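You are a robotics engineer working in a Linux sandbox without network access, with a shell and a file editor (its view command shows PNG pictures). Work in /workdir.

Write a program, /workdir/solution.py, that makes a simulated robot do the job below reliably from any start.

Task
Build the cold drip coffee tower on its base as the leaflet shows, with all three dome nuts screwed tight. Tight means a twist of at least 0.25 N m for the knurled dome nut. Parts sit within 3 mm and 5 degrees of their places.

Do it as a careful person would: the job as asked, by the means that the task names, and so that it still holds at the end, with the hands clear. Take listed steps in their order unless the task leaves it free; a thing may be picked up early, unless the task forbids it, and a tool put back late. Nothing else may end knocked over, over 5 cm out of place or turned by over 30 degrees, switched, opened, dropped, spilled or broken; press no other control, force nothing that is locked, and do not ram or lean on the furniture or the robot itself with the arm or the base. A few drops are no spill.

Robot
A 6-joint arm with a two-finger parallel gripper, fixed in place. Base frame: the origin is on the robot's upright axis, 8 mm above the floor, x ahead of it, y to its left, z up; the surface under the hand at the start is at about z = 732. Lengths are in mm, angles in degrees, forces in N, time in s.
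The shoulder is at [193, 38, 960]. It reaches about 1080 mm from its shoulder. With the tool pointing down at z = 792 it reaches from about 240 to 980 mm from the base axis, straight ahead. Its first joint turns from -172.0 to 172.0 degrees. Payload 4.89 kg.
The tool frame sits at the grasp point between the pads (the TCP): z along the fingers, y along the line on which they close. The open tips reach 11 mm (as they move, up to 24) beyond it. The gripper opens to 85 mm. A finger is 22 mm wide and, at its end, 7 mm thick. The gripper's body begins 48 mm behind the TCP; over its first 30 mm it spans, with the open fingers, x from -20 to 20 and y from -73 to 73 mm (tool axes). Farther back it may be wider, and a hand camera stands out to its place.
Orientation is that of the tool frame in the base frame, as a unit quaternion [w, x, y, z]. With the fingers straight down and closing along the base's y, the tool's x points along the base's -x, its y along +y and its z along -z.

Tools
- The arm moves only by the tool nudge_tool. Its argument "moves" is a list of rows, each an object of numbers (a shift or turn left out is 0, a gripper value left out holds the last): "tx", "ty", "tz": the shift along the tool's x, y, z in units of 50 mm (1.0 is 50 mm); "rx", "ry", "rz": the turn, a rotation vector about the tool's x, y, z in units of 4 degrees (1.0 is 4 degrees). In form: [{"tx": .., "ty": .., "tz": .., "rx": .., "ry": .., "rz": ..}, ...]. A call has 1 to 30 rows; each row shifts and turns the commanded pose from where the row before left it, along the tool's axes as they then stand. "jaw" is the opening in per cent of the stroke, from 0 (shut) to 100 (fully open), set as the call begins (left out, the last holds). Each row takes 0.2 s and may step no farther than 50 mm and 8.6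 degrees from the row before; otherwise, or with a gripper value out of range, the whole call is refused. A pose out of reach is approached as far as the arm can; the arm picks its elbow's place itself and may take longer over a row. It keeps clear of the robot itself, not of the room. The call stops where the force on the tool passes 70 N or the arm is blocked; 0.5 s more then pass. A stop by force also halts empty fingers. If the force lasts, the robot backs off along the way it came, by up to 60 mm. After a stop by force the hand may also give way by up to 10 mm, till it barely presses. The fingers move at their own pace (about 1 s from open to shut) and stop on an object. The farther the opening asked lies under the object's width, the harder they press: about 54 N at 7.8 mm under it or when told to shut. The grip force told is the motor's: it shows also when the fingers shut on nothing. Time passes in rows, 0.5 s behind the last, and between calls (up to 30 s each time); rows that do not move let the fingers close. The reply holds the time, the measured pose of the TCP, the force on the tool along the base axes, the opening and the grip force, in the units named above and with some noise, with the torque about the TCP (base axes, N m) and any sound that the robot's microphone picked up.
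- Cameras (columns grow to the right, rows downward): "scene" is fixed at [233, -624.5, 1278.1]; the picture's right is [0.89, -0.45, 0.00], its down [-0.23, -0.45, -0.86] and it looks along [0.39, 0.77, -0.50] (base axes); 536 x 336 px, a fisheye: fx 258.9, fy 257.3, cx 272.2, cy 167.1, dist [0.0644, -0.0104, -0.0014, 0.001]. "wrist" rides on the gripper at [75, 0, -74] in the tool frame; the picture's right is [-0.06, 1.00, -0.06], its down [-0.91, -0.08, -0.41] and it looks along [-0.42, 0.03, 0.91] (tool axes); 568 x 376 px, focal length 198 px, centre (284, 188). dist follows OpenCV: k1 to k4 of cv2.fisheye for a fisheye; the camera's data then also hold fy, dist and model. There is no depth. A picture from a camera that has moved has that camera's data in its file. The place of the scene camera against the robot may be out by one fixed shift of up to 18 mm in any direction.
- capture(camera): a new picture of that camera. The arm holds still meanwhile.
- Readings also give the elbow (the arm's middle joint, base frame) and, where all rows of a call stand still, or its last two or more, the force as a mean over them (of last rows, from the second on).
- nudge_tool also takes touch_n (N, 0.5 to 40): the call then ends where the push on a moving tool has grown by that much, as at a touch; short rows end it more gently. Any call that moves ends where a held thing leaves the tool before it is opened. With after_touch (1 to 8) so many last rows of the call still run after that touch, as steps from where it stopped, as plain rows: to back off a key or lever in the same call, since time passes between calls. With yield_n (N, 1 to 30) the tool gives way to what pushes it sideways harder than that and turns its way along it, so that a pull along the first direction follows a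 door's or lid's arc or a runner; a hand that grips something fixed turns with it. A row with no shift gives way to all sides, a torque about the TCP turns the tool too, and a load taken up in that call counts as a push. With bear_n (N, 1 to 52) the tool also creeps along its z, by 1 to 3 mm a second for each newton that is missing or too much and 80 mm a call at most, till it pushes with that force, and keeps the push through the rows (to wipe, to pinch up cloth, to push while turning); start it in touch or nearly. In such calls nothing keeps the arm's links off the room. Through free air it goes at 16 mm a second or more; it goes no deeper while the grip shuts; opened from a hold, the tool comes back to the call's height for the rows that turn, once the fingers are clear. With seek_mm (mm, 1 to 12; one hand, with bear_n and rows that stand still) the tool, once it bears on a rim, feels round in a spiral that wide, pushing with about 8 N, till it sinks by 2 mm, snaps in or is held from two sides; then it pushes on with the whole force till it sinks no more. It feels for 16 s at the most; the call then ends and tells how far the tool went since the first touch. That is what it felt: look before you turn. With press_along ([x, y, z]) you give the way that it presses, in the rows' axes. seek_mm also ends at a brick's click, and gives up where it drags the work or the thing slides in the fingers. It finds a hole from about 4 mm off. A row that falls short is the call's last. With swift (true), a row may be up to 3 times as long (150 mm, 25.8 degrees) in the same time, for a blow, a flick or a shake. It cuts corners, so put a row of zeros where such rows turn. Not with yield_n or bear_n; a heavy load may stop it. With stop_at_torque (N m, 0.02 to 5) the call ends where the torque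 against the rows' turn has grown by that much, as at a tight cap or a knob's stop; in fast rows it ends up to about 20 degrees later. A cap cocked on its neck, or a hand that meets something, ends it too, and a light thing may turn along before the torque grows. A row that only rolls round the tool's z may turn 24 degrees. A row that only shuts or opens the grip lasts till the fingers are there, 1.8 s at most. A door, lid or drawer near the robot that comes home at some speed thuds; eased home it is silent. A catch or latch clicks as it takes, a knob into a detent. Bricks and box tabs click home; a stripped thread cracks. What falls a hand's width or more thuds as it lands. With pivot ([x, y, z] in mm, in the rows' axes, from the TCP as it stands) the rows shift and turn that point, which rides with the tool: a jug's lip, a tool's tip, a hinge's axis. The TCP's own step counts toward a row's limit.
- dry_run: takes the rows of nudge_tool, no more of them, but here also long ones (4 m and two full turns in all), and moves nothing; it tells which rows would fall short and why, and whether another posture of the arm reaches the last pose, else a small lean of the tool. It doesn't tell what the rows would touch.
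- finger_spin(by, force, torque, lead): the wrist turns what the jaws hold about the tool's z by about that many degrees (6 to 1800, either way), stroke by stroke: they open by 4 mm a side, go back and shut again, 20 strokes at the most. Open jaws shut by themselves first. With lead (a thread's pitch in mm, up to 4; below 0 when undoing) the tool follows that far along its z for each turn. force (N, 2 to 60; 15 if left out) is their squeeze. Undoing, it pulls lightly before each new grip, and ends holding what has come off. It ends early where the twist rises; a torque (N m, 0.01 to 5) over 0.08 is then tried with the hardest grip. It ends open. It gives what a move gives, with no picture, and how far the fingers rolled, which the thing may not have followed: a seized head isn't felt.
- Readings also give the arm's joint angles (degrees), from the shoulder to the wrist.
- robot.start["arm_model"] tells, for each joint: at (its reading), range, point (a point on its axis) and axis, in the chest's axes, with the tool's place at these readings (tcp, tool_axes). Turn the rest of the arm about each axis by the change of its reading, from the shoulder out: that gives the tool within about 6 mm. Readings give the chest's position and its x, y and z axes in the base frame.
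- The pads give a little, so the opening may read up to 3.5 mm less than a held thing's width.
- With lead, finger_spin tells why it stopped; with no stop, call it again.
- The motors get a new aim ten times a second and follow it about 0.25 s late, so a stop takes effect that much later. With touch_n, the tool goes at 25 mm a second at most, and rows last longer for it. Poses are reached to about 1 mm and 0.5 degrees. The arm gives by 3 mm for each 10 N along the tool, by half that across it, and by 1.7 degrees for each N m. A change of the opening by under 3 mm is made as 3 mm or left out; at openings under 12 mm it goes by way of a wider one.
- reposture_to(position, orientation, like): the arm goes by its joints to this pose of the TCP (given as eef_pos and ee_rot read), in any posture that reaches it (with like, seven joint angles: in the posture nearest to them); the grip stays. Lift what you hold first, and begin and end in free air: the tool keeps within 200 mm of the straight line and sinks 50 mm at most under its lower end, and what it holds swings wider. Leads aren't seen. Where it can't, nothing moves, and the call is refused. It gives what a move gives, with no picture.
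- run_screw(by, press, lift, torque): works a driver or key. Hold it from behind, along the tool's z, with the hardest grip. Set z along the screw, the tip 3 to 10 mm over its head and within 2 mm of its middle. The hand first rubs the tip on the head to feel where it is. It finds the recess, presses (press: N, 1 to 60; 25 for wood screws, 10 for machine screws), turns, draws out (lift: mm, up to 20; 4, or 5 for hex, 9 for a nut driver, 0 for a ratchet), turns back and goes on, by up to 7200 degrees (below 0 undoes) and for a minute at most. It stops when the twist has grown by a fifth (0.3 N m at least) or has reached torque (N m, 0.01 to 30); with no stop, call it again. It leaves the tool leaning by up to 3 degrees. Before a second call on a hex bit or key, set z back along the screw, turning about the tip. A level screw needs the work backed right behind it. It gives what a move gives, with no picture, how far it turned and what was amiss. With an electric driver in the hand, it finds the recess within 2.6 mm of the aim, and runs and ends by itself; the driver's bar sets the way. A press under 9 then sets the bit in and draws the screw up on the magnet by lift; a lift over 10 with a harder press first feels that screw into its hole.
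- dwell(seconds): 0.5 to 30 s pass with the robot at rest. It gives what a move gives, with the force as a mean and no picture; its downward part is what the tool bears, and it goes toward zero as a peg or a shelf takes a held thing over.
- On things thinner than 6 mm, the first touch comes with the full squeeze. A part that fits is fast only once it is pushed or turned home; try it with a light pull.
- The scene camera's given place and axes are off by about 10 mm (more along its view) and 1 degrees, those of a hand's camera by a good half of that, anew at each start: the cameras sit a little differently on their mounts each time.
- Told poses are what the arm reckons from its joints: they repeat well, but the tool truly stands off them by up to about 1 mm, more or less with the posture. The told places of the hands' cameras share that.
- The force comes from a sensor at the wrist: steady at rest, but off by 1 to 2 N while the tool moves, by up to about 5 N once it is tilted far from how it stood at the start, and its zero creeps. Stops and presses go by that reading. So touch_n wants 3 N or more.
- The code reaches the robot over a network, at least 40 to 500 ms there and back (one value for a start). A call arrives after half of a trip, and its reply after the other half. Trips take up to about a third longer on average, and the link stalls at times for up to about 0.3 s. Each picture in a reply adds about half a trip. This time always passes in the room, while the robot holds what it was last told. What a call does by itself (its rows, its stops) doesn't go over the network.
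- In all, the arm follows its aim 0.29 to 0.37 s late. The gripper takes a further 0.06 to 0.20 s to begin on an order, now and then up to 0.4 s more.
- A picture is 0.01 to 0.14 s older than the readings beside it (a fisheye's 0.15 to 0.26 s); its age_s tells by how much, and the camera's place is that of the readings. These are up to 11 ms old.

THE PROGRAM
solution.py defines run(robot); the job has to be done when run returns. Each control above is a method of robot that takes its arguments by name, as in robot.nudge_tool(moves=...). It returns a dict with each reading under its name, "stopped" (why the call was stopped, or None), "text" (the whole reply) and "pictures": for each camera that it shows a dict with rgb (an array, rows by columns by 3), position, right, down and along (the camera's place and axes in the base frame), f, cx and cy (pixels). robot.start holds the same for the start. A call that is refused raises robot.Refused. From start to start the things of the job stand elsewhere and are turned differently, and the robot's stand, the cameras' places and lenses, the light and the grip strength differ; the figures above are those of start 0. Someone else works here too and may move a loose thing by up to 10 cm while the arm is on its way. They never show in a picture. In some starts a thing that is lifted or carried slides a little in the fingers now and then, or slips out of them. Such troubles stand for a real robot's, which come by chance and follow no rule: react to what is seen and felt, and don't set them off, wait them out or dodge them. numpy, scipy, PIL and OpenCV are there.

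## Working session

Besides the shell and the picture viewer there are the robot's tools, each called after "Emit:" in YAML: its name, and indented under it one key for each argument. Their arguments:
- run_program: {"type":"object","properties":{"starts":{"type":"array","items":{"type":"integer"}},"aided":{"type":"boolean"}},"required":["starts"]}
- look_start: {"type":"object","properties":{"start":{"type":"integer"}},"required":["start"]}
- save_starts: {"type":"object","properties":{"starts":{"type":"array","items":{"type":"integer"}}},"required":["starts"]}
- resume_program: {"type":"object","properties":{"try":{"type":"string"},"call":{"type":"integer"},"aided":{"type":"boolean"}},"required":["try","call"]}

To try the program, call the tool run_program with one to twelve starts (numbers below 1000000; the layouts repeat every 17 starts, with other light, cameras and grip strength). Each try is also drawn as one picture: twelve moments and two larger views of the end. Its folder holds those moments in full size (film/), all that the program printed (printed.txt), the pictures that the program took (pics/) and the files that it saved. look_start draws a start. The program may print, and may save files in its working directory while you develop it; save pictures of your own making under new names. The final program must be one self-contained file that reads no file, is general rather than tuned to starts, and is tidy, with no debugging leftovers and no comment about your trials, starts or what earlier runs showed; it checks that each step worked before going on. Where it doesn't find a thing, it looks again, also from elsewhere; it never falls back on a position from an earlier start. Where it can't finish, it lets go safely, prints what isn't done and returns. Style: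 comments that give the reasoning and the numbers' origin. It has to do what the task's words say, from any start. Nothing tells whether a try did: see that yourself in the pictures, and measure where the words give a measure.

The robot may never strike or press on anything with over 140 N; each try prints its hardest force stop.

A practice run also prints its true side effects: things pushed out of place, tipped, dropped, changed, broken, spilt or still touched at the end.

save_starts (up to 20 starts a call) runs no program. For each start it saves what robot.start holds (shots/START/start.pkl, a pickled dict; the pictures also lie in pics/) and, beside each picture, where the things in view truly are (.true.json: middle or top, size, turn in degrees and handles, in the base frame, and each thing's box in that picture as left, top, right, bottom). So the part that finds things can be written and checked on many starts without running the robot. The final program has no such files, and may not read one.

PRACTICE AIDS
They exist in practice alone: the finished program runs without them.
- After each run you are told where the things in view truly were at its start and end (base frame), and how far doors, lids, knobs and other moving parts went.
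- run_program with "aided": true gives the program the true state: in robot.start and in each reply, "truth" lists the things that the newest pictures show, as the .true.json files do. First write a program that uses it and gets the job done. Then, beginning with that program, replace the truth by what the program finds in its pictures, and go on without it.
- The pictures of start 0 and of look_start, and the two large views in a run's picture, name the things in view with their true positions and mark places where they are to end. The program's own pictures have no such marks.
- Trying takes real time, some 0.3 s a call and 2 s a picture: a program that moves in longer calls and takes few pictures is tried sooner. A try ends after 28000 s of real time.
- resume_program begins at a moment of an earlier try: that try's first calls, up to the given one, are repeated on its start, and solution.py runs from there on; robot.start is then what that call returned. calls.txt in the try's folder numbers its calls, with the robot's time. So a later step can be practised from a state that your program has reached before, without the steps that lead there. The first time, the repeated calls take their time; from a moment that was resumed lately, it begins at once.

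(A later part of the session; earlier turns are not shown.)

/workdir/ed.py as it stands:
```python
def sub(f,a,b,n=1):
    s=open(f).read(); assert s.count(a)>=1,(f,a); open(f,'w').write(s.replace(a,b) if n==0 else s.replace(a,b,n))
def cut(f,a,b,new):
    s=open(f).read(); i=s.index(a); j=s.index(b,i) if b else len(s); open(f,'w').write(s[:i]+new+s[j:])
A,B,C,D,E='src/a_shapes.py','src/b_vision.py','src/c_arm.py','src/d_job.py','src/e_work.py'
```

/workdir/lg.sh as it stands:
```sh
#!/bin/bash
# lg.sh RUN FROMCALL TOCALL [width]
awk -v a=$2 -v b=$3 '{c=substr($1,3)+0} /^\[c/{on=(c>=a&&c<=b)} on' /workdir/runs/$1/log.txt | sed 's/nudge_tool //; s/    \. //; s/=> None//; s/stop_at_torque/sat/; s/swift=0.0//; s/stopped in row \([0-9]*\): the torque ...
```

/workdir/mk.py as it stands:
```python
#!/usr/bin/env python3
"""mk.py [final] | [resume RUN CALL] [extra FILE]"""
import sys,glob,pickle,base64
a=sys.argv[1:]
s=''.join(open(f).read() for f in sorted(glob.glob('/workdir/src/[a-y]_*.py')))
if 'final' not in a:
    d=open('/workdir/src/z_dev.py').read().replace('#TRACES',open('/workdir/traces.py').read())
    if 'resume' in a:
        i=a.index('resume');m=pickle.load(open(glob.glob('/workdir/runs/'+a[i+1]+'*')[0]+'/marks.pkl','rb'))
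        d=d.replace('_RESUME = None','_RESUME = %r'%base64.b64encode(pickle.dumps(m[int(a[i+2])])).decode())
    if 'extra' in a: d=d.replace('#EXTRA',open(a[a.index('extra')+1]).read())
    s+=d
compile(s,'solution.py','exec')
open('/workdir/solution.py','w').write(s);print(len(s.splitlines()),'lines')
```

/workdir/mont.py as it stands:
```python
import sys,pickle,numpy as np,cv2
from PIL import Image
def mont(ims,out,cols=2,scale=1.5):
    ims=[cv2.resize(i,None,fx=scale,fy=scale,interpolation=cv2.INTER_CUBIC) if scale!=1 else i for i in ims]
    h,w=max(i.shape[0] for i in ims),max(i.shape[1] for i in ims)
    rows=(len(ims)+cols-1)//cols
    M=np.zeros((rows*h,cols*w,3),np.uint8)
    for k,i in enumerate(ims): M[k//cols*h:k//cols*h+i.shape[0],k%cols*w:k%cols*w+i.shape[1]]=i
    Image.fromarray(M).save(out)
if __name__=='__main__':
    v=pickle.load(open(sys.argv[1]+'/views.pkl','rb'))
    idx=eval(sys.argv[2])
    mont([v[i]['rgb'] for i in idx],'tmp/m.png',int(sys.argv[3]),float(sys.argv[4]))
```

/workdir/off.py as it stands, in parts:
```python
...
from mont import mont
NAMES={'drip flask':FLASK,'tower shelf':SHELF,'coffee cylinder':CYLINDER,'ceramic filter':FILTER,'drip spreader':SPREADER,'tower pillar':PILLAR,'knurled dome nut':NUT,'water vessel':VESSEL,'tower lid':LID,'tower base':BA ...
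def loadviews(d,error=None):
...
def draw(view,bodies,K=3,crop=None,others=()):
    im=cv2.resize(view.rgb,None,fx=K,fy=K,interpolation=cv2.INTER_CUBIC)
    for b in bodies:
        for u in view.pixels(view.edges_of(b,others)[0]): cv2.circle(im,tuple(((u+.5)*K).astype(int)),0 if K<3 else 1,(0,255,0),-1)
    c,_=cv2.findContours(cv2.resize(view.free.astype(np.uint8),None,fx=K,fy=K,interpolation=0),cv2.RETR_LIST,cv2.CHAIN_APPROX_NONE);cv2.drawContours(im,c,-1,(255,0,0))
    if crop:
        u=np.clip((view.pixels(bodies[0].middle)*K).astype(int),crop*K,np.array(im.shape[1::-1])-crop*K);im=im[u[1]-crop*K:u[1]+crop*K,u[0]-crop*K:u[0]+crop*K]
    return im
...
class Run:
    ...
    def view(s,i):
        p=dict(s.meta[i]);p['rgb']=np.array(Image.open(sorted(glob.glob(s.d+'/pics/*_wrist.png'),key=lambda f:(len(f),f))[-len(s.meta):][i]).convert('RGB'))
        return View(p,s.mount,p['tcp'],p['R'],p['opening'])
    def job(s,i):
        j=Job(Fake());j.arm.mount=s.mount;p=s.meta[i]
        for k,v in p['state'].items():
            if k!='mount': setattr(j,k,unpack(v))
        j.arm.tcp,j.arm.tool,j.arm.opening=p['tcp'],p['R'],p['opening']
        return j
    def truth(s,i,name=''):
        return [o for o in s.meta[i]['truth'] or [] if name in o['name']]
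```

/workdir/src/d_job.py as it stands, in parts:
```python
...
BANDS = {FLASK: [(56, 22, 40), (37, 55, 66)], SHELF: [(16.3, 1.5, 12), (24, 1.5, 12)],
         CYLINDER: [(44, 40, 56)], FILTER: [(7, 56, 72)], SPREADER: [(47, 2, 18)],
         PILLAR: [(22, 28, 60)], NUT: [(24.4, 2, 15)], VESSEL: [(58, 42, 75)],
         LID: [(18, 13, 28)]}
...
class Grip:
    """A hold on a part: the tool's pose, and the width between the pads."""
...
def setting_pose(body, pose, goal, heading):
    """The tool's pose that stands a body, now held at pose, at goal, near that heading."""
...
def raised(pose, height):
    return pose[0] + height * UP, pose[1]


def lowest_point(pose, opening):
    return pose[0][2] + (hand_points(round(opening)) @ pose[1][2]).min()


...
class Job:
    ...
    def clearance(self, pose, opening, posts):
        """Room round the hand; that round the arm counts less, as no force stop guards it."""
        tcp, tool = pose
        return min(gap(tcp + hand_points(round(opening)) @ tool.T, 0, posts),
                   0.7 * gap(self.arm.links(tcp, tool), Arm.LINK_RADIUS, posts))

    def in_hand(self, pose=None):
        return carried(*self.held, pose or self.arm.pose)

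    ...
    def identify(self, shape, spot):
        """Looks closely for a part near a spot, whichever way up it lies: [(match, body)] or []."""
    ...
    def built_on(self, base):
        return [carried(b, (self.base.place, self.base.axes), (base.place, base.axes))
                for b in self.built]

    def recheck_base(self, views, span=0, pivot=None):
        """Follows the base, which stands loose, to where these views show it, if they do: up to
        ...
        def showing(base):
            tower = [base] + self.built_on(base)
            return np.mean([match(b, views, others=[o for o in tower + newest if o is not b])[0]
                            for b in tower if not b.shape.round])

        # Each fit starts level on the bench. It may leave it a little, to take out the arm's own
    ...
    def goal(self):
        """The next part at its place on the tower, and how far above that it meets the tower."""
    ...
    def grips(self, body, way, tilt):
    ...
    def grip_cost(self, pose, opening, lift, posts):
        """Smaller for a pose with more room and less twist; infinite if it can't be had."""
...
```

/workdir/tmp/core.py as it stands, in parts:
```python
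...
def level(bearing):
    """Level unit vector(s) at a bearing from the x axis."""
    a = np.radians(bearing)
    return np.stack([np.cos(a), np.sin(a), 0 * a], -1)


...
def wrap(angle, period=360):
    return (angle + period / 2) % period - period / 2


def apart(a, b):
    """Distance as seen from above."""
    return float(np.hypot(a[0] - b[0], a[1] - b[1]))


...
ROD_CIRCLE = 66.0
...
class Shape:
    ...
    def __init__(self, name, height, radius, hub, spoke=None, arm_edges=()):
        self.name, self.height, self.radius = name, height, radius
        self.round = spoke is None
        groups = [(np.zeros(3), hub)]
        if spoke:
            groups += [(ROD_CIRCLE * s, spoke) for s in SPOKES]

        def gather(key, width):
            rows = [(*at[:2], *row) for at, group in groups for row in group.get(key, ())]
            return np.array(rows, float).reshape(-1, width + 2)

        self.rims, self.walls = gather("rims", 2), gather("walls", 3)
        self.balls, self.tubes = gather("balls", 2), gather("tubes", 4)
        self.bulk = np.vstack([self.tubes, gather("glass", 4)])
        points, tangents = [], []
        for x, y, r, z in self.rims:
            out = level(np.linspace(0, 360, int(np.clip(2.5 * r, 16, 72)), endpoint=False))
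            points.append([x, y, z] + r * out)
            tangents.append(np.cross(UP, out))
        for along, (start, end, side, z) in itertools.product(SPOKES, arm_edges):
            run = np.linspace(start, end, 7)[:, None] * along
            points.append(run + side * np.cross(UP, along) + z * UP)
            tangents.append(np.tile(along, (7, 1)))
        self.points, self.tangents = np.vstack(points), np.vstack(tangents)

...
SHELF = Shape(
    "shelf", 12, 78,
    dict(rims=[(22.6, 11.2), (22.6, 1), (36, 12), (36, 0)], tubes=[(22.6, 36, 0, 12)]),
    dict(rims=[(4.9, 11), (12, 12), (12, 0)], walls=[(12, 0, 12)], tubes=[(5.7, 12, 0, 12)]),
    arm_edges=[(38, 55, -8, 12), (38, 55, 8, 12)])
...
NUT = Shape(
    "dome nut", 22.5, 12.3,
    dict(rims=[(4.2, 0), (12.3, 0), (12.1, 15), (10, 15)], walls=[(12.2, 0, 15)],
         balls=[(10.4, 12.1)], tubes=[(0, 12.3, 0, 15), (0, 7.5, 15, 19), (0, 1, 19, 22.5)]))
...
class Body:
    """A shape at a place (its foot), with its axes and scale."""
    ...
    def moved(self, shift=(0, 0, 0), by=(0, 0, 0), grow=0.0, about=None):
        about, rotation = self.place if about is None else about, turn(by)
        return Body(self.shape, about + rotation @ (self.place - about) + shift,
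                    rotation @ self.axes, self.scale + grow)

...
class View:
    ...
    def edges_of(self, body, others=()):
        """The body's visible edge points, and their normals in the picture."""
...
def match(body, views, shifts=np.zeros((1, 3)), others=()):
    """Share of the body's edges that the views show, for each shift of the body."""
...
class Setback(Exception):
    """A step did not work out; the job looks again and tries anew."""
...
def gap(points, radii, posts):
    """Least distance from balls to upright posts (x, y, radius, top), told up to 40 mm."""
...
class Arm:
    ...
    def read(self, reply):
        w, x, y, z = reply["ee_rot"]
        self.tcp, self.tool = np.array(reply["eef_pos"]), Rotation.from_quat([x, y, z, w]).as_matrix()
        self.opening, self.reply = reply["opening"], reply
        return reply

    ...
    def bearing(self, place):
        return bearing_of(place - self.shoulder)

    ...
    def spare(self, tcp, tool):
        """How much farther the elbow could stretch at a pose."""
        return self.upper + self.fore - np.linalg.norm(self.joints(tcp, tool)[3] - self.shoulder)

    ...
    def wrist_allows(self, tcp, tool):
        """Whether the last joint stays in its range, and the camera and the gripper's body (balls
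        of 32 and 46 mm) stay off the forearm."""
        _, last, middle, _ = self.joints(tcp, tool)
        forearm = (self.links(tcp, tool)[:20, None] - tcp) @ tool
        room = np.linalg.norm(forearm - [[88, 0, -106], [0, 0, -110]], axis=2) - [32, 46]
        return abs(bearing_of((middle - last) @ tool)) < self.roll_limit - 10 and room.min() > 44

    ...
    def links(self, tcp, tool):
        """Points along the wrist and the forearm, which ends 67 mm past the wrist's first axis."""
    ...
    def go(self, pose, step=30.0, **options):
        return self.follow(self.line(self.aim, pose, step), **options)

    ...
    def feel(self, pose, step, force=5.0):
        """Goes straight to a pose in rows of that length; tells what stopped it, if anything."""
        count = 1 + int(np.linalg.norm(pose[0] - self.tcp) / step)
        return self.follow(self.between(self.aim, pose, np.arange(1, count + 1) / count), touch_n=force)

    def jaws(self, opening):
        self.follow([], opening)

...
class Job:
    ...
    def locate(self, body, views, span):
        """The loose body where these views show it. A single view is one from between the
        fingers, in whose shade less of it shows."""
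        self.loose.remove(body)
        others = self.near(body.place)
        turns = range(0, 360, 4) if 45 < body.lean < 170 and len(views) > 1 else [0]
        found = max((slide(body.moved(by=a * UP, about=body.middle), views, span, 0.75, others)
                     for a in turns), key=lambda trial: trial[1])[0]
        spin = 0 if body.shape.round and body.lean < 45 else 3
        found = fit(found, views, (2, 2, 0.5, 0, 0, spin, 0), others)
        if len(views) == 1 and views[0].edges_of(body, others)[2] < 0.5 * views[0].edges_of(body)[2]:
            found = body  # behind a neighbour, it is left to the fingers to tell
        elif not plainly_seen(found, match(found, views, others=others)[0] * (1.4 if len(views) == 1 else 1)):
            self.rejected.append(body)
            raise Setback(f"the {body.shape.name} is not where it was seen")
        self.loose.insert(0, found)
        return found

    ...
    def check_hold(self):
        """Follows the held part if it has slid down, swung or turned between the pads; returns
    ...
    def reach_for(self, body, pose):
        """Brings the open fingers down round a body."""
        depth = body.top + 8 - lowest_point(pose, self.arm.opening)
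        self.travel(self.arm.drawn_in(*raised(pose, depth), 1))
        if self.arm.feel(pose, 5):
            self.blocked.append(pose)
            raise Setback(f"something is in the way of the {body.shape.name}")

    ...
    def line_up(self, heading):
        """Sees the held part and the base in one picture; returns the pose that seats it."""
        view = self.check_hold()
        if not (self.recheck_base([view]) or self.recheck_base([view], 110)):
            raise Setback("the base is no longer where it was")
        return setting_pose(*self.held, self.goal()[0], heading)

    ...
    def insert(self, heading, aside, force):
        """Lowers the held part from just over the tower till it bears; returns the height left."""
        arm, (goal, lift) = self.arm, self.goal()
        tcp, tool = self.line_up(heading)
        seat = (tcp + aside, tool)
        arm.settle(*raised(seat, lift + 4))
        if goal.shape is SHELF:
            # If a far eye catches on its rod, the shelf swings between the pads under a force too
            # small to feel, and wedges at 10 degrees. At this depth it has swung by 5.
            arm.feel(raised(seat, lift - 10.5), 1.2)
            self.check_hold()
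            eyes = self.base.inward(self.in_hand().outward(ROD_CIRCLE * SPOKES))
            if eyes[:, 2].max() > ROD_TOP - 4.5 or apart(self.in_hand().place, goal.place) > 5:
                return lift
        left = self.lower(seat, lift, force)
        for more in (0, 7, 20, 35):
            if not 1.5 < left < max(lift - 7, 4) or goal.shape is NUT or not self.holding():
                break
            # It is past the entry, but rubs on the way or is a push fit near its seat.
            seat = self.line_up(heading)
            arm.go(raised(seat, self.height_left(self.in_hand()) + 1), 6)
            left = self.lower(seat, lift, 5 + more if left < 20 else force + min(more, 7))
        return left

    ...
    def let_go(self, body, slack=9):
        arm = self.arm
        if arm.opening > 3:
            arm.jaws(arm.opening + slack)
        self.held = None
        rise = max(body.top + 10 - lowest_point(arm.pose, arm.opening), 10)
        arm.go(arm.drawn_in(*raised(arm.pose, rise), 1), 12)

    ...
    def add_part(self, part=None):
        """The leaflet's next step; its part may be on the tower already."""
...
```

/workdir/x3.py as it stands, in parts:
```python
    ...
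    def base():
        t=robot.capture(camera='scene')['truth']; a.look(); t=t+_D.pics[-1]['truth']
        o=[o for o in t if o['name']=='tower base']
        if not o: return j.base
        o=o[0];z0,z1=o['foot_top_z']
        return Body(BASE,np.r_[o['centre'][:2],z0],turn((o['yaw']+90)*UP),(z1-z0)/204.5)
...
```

```bash
cd /workdir && cat > t51.py <<'E'
from off import *
r=Run('040_start119');j=r.job(118);arm=j.arm
b=[b for b in j.loose if b.shape is SHELF][0]
print(arm.shoulder,b.place,apart(b.place,arm.shoulder),arm.bearing(b.place))
posts=j.posts(but=b)
for tilt in (30,45,-45,-52,-60,-68):
    out=[]
    for g in j.grips(b,1,tilt):
        sp=min(arm.spare(*g.pose),arm.spare(*raised(g.pose,50)))
        if sp>-25: out.append((round(wrap(g.heading)),g.skew,round(sp),bool(arm.wrist_allows(*g.pose)),round(arm.links(*g.pose)[:,2].min()-j.base.place[2]),round(j.clearance(g.pose,40,posts)),round(lowest_point(g.pose,40)-j.base.place[2],1)))
    print(tilt,out)
for tilt in (0,30,45,-45,-52,-60,-68):
    for D in range(800,1300,5):
        p=np.r_[(arm.shoulder+D*level(0.))[:2],j.base.place[2]]
        g=Grip(Body(NUT,p,np.eye(3),1),(24,1.5,12),0 if tilt>=0 else 170,tilt)
        if arm.spare(*g.pose)<2: print(tilt,D,round(arm.links(*g.pose)[:,2].min()-j.base.place[2]),round(lowest_point(g.pose,40)-j.base.place[2],1));break
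ims=[draw(r.view(118),[b],K=2)]
r=Run('040_start101')
for i in (94,149,176):
    j=r.job(i);ims.append(draw(r.view(i),[j.base],K=2,others=j.built+[j.in_hand()]))
mont(ims,'tmp/m.png',2,0.7)
E
python3 t51.py; ./lg.sh 040_start101 238 250 170
```

```text
[ 60.1  -0.1 959.9] [1150.54  105.95  731.42] 1095.5812607369985 5.555038620598592
30 []
45 [(-28, 22, -24, True, 130, 28, np.float64(1.9))]
-45 [(152, 22, -24, True, 130, 28, np.float64(1.9))]
-52 [(152, 22, -21, True, 97, 24, np.float64(1.8))]
-60 []
-68 []
0 925 218 3.0
30 1045 186 2.8
45 1075 123 2.6
-45 1070 123 2.6
-52 1075 90 2.4
-60 1075 51 2.2
-68 1065 10 0.8
[c238 p90 t478] check_hold => view pillar@[ 690.52 -259.5 761.17] lean0.0 err[ 0.5 -0.5 -0.8] tilt1 m0.91 intool [19.7 -0.5 52.2]
[c238 p90 t478] take => True grip(h-27 t30 w22.2)
[c238 p90 t478] MARK put 238 built 5
[c239 p90 t484] moves=22 -> [1020.1 -195.2 1017.8] F [0.0 0.7 -0.6] T [-0.11 -0.05 -0.05] o 20.3 94.3 
[c240 p91 t484] check_hold => view pillar@[1028.55 -197.68 962.75] lean0.2 err[ 1.5 -0.7 -0.2] tilt1 m0.82 intool [19.7 -0.5 52.2]
[c240 p91 t484] recheck_base => True base@[ 962.68 -195.19 731.7 ] lean0.0 yaw116.42 err[ 0.7 -0.2 -1.3] tilt0 m0.74
[c241 p91 t485] moves=3 -> [1019.9 -196.5 1002.5] F [0.4 1.4 -1.0] T [-0.19 -0.01 -0.09] o 20.3 94.6 
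[c242 p92 t485] check_hold => view pillar@[1028.35 -198.98 947.45] lean0.2 err[ 1.3 -1. -0.5] tilt1 m0.90 intool [19.7 -0.5 52.2]
[c242 p92 t485] recheck_base => True base@[ 962.29 -195.14 731.69] lean0.0 yaw116.44 err[ 0.3 -0.1 -1.3] tilt0 m0.70
[c243 p92 t487] moves=3 -> [1021.1 -196.0 995.7] F [-0.6 1.0 0.3] T [-0.14 -0.03 -0.04] o 20.3 95.3 
[c244 p92 t488] moves=3 -> [1020.2 -197.2 995.8] F [0.7 1.4 -0.1] T [-0.18 0.1 -0.1] o 20.3 94.9 
[c245 p92 t491] moves=9 touch_n=5.0 -> [1020.2 -196.7 986.5] F [0.3 1.8 -0.1] T [-0.18 -0.1 -0.06] o 20.3 94.5 
[c246 p92 t493] moves=21 touch_n=5.0 -> [1020.4 -196.6 965.8] F [0.4 1.7 -0.6] T [-0.2 -0.02 -0.09] o 20.3 94.5 TOUCH 8
[c246 p92 t493] lower => 60.30 
[c247 p93 t493] check_hold => view pillar@[1029.31 -199.02 910.82] lean0.5 err[ 2.3 -0. -0.2] tilt2 m0.85 intool [19.7 -0.5 52.2]
[c247 p93 t493] recheck_base => True base@[ 963.51 -195.27 731.74] lean0.0 yaw116.43 err[ 1.5 -0.3 -1.3] tilt0 m0.79
[c248 p93 t494] moves=3 -> [1021.4 -197.1 967.4] F [0.2 3.6 -0.4] T [-0.17 -0.11 -0.12] o 20.3 94.8 
[c249 p93 t497] moves=16 touch_n=5.0 -> [1021.4 -196.7 936.6] F [1.7 1.4 -0.8] T [-0.11 0.03 -0.07] o 20.3 94.6 TOUCH 10
[c249 p93 t497] lower => 31.04 
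[c250 p94 t497] check_hold => view pillar@[1029.36 -199.46 881.49] lean0.6 err[ 1.4 -0.5 -0.5] tilt1 m0.88 intool [19.7 -0.5 52.2]
[c250 p94 t497] recheck_base => False base@[ 963.51 -195.27 731.74] lean0.0 yaw116.43 err[ 1.5 -0.3 -1.3] tilt0 m0.00
[c250 p94 t497] recheck_base => False base@[ 963.51 -195.27 731.74] lean0.0 yaw116.43 err[ 1.5 -0.3 -1.3] tilt0 m0.00
[c250 p94 t497] !! insert Setback: the base is no longer where it was
[c250 p94 t497] !! put Setback: the base is no longer where it was
[c250 p94 t497] !! add_part Setback: the base is no longer where it was
```

View /workdir/tmp/m.png

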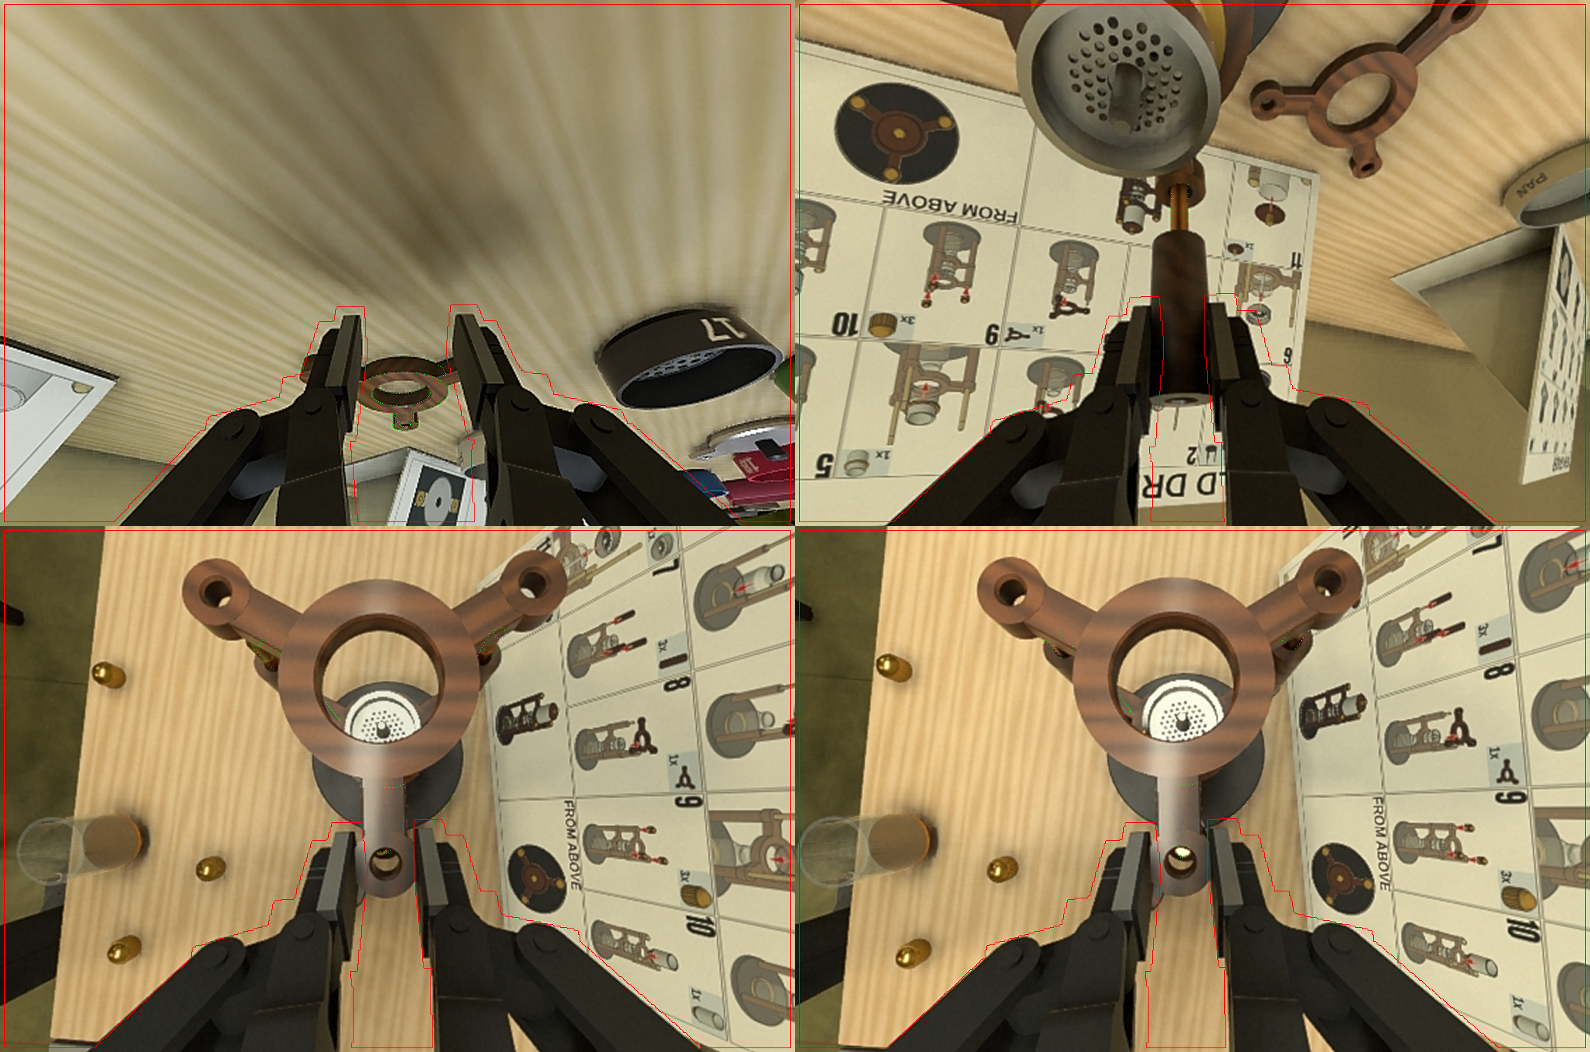

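```bash
cd /workdir && cp -r src tmp/src_040 && cat t43.py && python3 - <<'E'
from ed import *
sub(A,'''        self.bulk = np.vstack([self.tubes, gather("glass", 4)])
''','''        self.bulk = np.vstack([self.tubes, gather("glass", 4)] + [
            (*(out * along)[:2], 0, side, 0, z) for along in SPOKES
            for start, end, side, z in arm_edges if side > 0 for out in np.linspace(start, end, 3)])
''')
sub(D,'''            return np.mean([match(b, views, others=[o for o in tower + newest if o is not b])[0]
                            for b in tower if not b.shape.round])
''','''            keyed = [(b, [o for o in tower + newest if o is not b]) for b in tower if not b.shape.round]
            return np.average([match(b, views, others=others)[0] for b, others in keyed], weights=[
                np.clip(sum(len(v.edges_of(b, others)[0]) for v in views) - 25, 1, 100) for b, others in keyed])
''')
sub(E,'''            seat = self.line_up(heading)
            arm.go(raised(seat, self.height''','''            self.recheck_base([self.check_hold()])  # this far down, the base may be out of sight
            seat = setting_pose(*self.held, self.goal()[0], heading)
            arm.go(raised(seat, self.height''')
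sub(E,'''                return
        self.loose.remove(body)
        self.rejected.append(body)
        raise Setback(f"the {shape.name} can't be taken where it is")
''','''                return
        if shape is not SHELF or not self.rake_in(body):
            self.loose.remove(body)
            self.rejected.append(body)
            raise Setback(f"the {shape.name} can't be taken where it is")

    def rake_in(self, shelf):
        """Drags a far shelf nearer by an eye, held too much askew to carry it; tells if it could."""
        arm, bearing, opening = self.arm, self.arm.bearing(shelf.place), 50
        grips = [Grip(shelf, BANDS[SHELF][1], bearing + side, 45, ROD_CIRCLE * spoke)
                 for spoke in SPOKES for side in range(-40, 41, 4)]
        costs = [self.grip_cost(grip.pose, opening, 30, self.posts()) for grip in grips]
        way = -40 * level(bearing)
        ahead = shelf.moved(way).posts()
        if min(costs) == np.inf or gap(ahead[:, :3] * [1, 1, 0], ahead[:, 2], self.posts(but=shelf)) < 5:
            return False
        grip = grips[np.argmin(costs)]
        arm.jaws(opening)
        self.reach_for(shelf, grip.pose)
        arm.jaws(grip.width - 3)
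        arm.feel((grip.tcp + way, grip.tool), 4, 10)
        self.let_go(shelf, 16)
        self.loose.remove(shelf)
        self.loose += [body for _, body in self.identify(SHELF, (shelf.place + way)[:2])]
        return True
''')
E
grep -n "MARK" runs/040_start119/log.txt | tail -7
```

```text
from off import *
import re
from multiprocessing import Pool
def one(d):
    try: r=Run(d[5:]); L=open(d+'/log.txt').read().split('\n')
    except: return []
    out=[]
    for l in L:
        m=re.match(r'\[c(\d+) p(\d+) .*?\] recheck_base',l)
        if not m: continue
        i=int(m[2]); j=r.job(i)
        if len(j.built)<9 or i+1>=len(r.meta): continue
        if j.arm.tcp[2]>j.base.place[2]+285 and not j.held and len(j.built)<12: continue
        j2=r.job(i+1); built=j2.built[:len(j.built)]
        V=[r.view(i)] if j.held else [r.view(i-1),r.view(i)]
        held=[j.in_hand() if j.held else j.goal()[0]]
        tower=[j2.base]+built
        s=[match(b,V,others=[o for o in tower+held if o is not b])[0] for b in tower if not b.shape.round]
        s2=[slide(b,V,1,0.5,[o for o in tower+held if o is not b])[1] for b in tower if not b.shape.round]
        out.append((round(np.mean(s),2),np.round(s,2),np.round(s2,2),len(j.built),bool(held),d[5:],i))
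    return out
with Pool(4) as p: R=sum(p.map(one,sorted(glob.glob('runs/03[123]*'))),[])
R.sort(key=lambda r:r[0])
for r in R[:25]: print(*r)
print(len(R),np.percentile([r[0] for r in R],[1,5,25,50]))
338:[c240 p87 t464] MARK put 240 built 7
389:[c271 p95 t517] MARK add_part 271 built 8
434:[c316 p116 t614] MARK add_part 316 built 8
480:[c360 p137 t717] MARK add_part 360 built 8
526:[c404 p158 t812] MARK add_part 404 built 8
572:[c448 p179 t921] MARK add_part 448 built 8
618:[c492 p200 t1026] MARK add_part 492 built 8
```

```bash
cd /workdir && cat > t52.py <<'E'
from off import *
import re
from multiprocessing import Pool
def showing(j,views):
    newest=[j.in_hand() if j.held else j.goal()[0]];tower=[j.base]+j.built
    keyed=[(b,[o for o in tower+newest if o is not b]) for b in tower if not b.shape.round]
    m=[match(b,views,others=o)[0] for b,o in keyed];n=[sum(len(v.edges_of(b,o)[0]) for v in views) for b,o in keyed]
    return round(np.average(m,weights=np.clip(np.array(n)-25,1,100)),2),np.round(m,2),n
def one(d):
    try: r=Run(d[5:]); L=open(d+'/log.txt').read().split('\n')
    except: return []
    out=[];seen=set()
    for l in L:
        m=re.match(r'\[c(\d+) p(\d+) .*?\] recheck_base',l)
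        if not m: continue
        i=int(m[2]); j=r.job(i)
        if i in seen or not j.held: continue
        seen.add(i)
        if j.held[0].shape is not SHELF and i%4: continue
        V=[r.view(i)];b0=j.base
        ok=j.recheck_base(V);s=showing(j,V)
        T=[o for o in r.truth(i,'tower base') if 'centre' in o]
        e=(j.base.place[:2]-T[0]['centre'][:2]).round(1) if T else None
        k=r.job(i);nb=k.base.moved([20,-20,0]);k.built=k.built_on(nb);k.base=nb
        out.append((*s,ok,k.recheck_base(V),len(j.built),round(np.degrees(np.arcsin(-j.arm.tool[2,0]))),e,d[5:],i))
    return out
with Pool(4) as p: R=sum(p.map(one,sorted(glob.glob('runs/039*')+glob.glob('runs/040*'))),[])
R.sort(key=lambda r:r[0])
for r in R[:22]: print(*r)
print(len(R),np.percentile([r[0] for r in R],[1,5,25,50]),'false accepts',[r[-2:] for r in R if r[4]])
E
python3 t52.py; ./mk.py resume 040_start119 316; cat > x7.py <<'E'
def _run(robot):
    job = Job(robot)
    job.add_part()
E
./mk.py resume 040_start119 316 extra x7.py
```

```text
0.42 [0.55 0.39 0.31] [186, 202, 381] True False 10 0 [-0.5 -1.2] 040_start94 124
0.44 [0.65 0.34 0.38] [110, 132, 137] True False 13 0 [ 1.2 -0.7] 040_start101 284
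0.45 [0.69 0.36 0.3 ] [132, 134, 162] True False 12 0 [ 0.4 -0.6] 040_start101 276
0.46 [0.75 0.47 0.24] [92, 89, 115] True False 12 0 [ 0.4 -0.6] 040_start94 148
0.48 [0.59 0.31 0.55] [124, 140, 375] True False 9 0 [ 0.2 -0.4] 039_start90 176
0.49 [0.61 0.37] [375, 306] True False 3 0 [-0.1 -0.1] 039_start90 76
0.49 [0.49 0.49] [44, 72] True False 8 -30 [0.2 0.5] 040_start101 202
0.5 [0.61 0.38] [255, 299] True False 5 0 [ 1.  -1.5] 039_start90 92
0.5 [0.64 0.39 0.48] [237, 224, 383] True False 10 0 [0.2 0.3] 039_start90 188
0.5 [0.54 0.49] [42, 73] True False 8 -30 [0.1 0.3] 040_start101 175
0.5 [0.76 0.32 0.42] [236, 146, 215] True False 11 0 [ 0.1 -1.1] 040_start101 264
0.51 [0.84 0.57 0.29] [77, 95, 145] True False 12 0 [0.5 0.3] 039_start89 144
0.51 [0.76 0.26] [305, 199] True False 7 6 [ 1.2 -1.3] 040_start101 140
0.51 [0.59 0.4  0.53] [161, 168, 188] True False 12 0 [ 0.1 -0.1] 040_start133 140
0.51 [0.6  0.46 0.47] [145, 166, 154] True False 13 0 [-0.3 -0.5] 040_start134 196
0.52 [0.67 0.51] [28, 72] True False 8 -30 [-0.1  0.4] 040_start101 176
0.52 [0.71 0.42 0.42] [151, 144, 178] True False 12 0 [-0.1  1. ] 040_start135 144
0.52 [0.64 0.41 0.51] [195, 210, 391] True False 9 0 [-0.1 -0.7] 040_start94 112
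0.53 [0.64 0.44 0.52] [167, 159, 198] True False 12 0 [-0.6 -0.7] 039_start86 140
0.53 [0.78 0.42 0.4 ] [288, 155, 127] True False 11 2 [ 1.3 -1.1] 039_start87 156
0.53 [0.52 0.54] [37, 53] True False 8 -30 [0.2 0.1] 040_start101 149
0.53 [0.6  0.38 0.61] [154, 192, 342] True False 9 0 [0.1 0.2] 040_start128 164
219 [0.45 0.51 0.58 0.62] false accepts [('039_start88', 35), ('039_start91', 36), ('039_start88', 36), ('039_start84', 35), ('039_start84', 36), ('039_start91', 35)]
2015 lines
2018 lines
```

Emit:
resume_program:
  try: "040_start119"
  call: 316
  aided: true

```text
start 119: the program ran to its end; ended at 702 s after 43 calls; force stops 0; side effects: none; picture: runs/041_start119/film.png
truly, at the start (base frame, mm): drip flask middle [621.0, -158.0, 764.0], turned 141.0 degrees; tower shelf middle [1107.0, 70.0, 738.0], turned 38.0 degrees; tower shelf middle [909.0, 151.0, 738.0], turned -104.0 degrees; coffee cylinder middle [784.0, -268.0, 760.0], turned -12.0 degrees; ceramic filter middle [631.0, -227.0, 768.0], turned -36.0 degrees; drip spreader middle [530.0, -142.0, 741.0], turned 33.0 degrees; tower pillar middle [762.0, 86.0, 761.0], turned 111.0 degrees; tower pillar middle [1049.0, -1.0, 761.0], turned -123.0 degrees; tower pillar middle [683.0, -267.0, 761.0], turned 42.0 degrees; water vessel middle [740.0, -191.0, 769.0], turned 141.0 degrees; tower lid middle [777.0, -16.0, 746.0], turned 120.0 degrees; knurled dome nut middle [694.0, 47.0, 743.0], turned -98.0 degrees; knurled dome nut middle [835.0, 226.0, 743.0], turned 14.0 degrees; knurled dome nut middle [658.0, 4.0, 743.0], turned -172.0 degrees
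truly, at the end (base frame, mm): drip flask middle [921.0, -145.0, 778.0], turned 113.0 degrees; tower shelf middle [904.0, -148.0, 914.0], turned 102.0 degrees; tower shelf middle [930.0, -157.0, 843.0], turned -139.0 degrees; coffee cylinder middle [919.0, -145.0, 843.0], turned 19.0 degrees; ceramic filter middle [920.0, -145.0, 855.0], turned -17.0 degrees; drip spreader middle [920.0, -146.0, 873.0], turned 62.0 degrees; tower pillar middle [941.0, -83.0, 878.0], turned 100.0 degrees; tower pillar middle [855.0, -157.0, 878.0], turned -109.0 degrees; tower pillar middle [963.0, -193.0, 878.0], turned 61.0 degrees; water vessel middle [740.0, -191.0, 769.0], turned 141.0 degrees; tower lid middle [777.0, -16.0, 746.0], turned 120.0 degrees; knurled dome nut middle [694.0, 47.0, 743.0], turned -98.0 degrees; knurled dome nut middle [835.0, 226.0, 743.0], turned 14.0 degrees; knurled dome nut middle [658.0, 4.0, 743.0], turned -172.0 degrees; tower base middle [920.0, -145.0, 833.0], turned -139.0 degrees; drip tower leaflet middle [1065.0, -301.0, 857.0], turned -139.0 degrees
built 9 calls 43 pics 14 clock 702 cpu 10 MB 166
```

```bash
cd /workdir && ./lg.sh 041_start119 0 26 170 | grep -v "seen?"; python3 - <<'E'
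from off import *
ims=[]
for n,i in (('039_start88',35),('039_start84',36)):
    r=Run(n);k=r.job(i);b0=k.base;nb=k.base.moved([20,-20,0]);k.built=k.built_on(nb);k.base=nb;V=[r.view(i)]
    print(k.recheck_base(V),k.base.place-b0.place,match(k.base,V,others=k.built+[k.in_hand()]),match(b0,V,others=k.built+[k.in_hand()]))
    ims.append(draw(V[0],[k.base],K=2,others=k.built+[k.in_hand()]))
mont(ims,'tmp/m.png',2,0.7)
E
```

```text
[c0 p-1 t0] MARK add_part 0 built 8
[c0 p-1 t0] plan => (inf None None) 
[c1 p-1 t617] moves=8 -> [972.5 88.7 786.9] F [0.1 -0.5 -0.5] T [0.08 0.01 -0.02] o 40.0 0.0 
[c3 p0 t621] moves=16 -> [1033.4 94.7 785.8] F [-0.4 -1.4 -0.2] T [0.17 -0.04 0.05] o 40.0 0.0 
[c4 p1 t621] locate => shelf@[1150.59 106.19 731.06] lean0.0 yaw9.81 err[-0.9 -0.3 -0.9] tilt0 
[c4 p1 t621] plan => (inf None None) 
[c5 p1 t624] moves=2 jaw=58.75 -> [1033.4 94.7 785.8] F [-0.4 -0.8 0.0] T [0.08 -0.05 0.02] o 50.0 0.0 
[c6 p1 t627] moves=9 -> [1099.6 156.2 772.9] F [-1.3 -2.1 -1.0] T [0.17 -0.22 0.24] o 50.0 0.1 
[c7 p1 t628] moves=5 touch_n=5.0 -> [1099.5 156.3 757.7] F [-0.8 -2.4 -0.3] T [0.2 -0.11 0.27] o 50.0 0.1 
[c8 p1 t631] moves=2 jaw=24.33 -> [1099.4 156.9 760.1] F [-1.7 -2.7 2.6] T [0.21 -0.22 0.22] o 21.9 19.5 
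[c9 p1 t634] moves=11 touch_n=10.0 -> [1060.4 153.0 759.8] F [1.5 -2.0 4.9] T [0.15 -0.21 0.25] o 21.9 19.6 
[c10 p1 t636] moves=2 jaw=44.54 -> [1060.3 153.0 759.8] F [-0.2 -2.4 -0.4] T [0.2 -0.05 0.25] o 38.3 0.1 
[c11 p1 t637] moves=4 -> [1059.7 152.8 773.7] F [-0.5 -2.9 -1.2] T [0.24 -0.16 0.29] o 38.3 0.1 
[c12 p1 t641] moves=14 -> [972.3 88.6 787.3] F [0.6 -0.6 -0.5] T [0.09 0.09 0.0] o 38.3 0.1 
[c14 p2 t644] moves=14 -> [1018.2 97.1 786.7] F [-0.4 -1.4 -0.6] T [0.16 -0.08 0.06] o 38.3 0.2 
[c15 p3 t644] identify => ((0.82 shelf@[1121.65 107.4 731.23] lean0.0 yaw15.76 err[-1.1 -0.3 -0.8] tilt0)) 
[c15 p3 t644] set_aside (shelf@[1150.59 106.19 731.06] lean0.0 yaw9.81 err[27.9 -1.5 -0.9] tilt0 (shelf@[1150.59 106.19 731.06] lean0.0 yaw9.81 err[27.9 -1.5 -0.9] tilt0)
[c15 p3 t644] make_way (shelf@[1150.54 105.95 731.42] lean0.0 yaw9.64 err[27.8 -1.7 -0.6] tilt0) 
[c15 p3 t644] plan => (38.85 grip(h151 t-45 w23.7) -153.69) 
[c16 p3 t650] moves=2 jaw=46.66 -> [1018.2 97.1 786.7] F [-0.5 -1.4 -0.4] T [0.16 -0.09 0.06] o 38.3 0.0 
[c17 p3 t654] moves=17 -> [972.6 92.2 786.8] F [0.5 -0.7 0.0] T [0.09 0.08 0.0] o 38.3 0.1 
[c19 p4 t659] moves=17 -> [1082.8 113.2 790.6] F [-1.5 -2.0 -1.4] T [0.08 -0.27 0.28] o 38.3 0.0 
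[c20 p5 t659] locate => shelf@[1122.22 107.53 731.08] lean0.0 yaw15.81 err[-0.5 -0.1 -0.9] tilt0 
[c20 p5 t659] forget_gone => () 
[c21 p5 t660] moves=4 -> [1067.4 157.7 774.6] F [0.0 -2.4 -1.3] T [0.13 -0.12 0.24] o 38.3 0.2 
[c22 p5 t662] moves=5 touch_n=5.0 -> [1067.2 157.2 756.9] F [-0.3 -1.4 -1.1] T [0.04 -0.11 0.17] o 38.3 0.1 
[c23 p6 t662] locate => shelf@[1122.42 107.11 731.15] lean0.0 yaw15.93 err[-0.3 -0.6 -0.9] tilt0 
[c24 p6 t664] moves=2 jaw=0.0 -> [1067.2 157.2 756.8] F [-0.5 -1.3 -1.1] T [0.03 -0.16 0.15] o 23.5 43.6 
[c25 p7 t664] as_gripped (shelf@[1122.06 107.23 731.08] lean0.0 yaw15.81 err[-0.7 -0.4 -0.9] tilt0 grip(h151 t-45 w23.7)) => shelf@[1122.57 107.02 731.08] lean0.0 yaw15.9
[c26 p7 t667] moves=8 -> [1067.7 157.4 787.0] F [-0.9 -2.4 -2.3] T [0.12 -0.23 0.27] o 23.5 43.9 
True [ 17.17 -17.09  -0.04] [0.38] [0.67]
True [ 19.06 -16.46   0.03] [0.43] [0.71]
```

View /workdir/tmp/m.png

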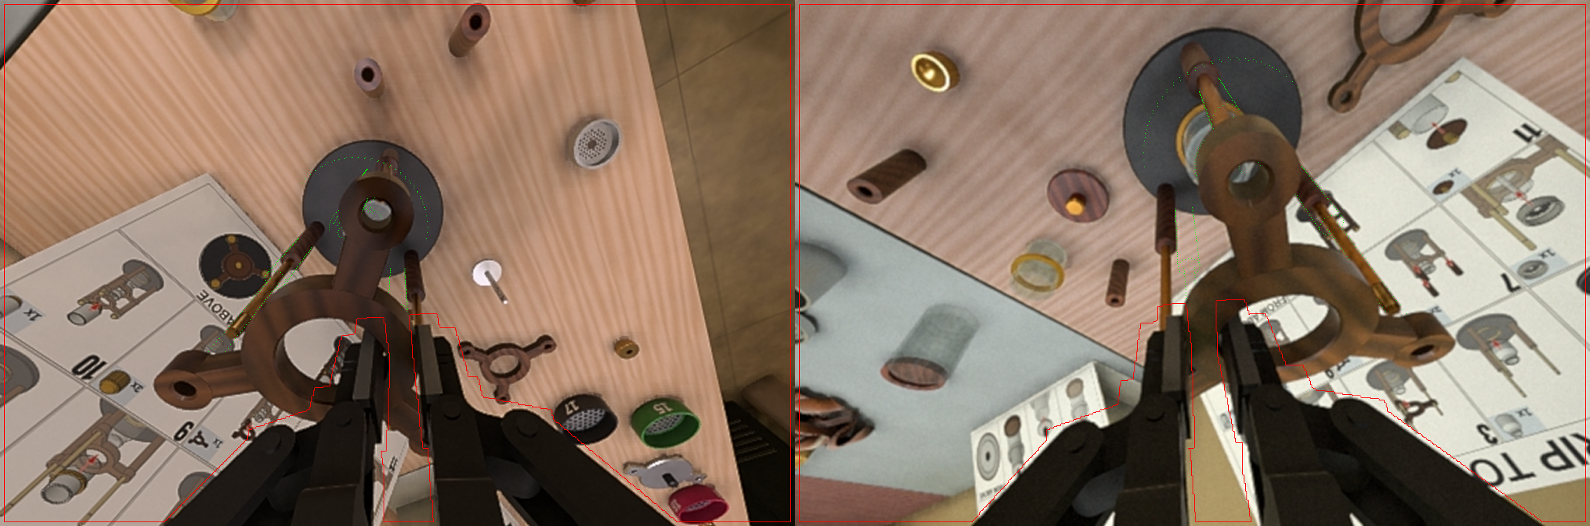

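```bash
cd /workdir && ./mk.py && cp -r src tmp/src_042
```

```text
2015 lines
```

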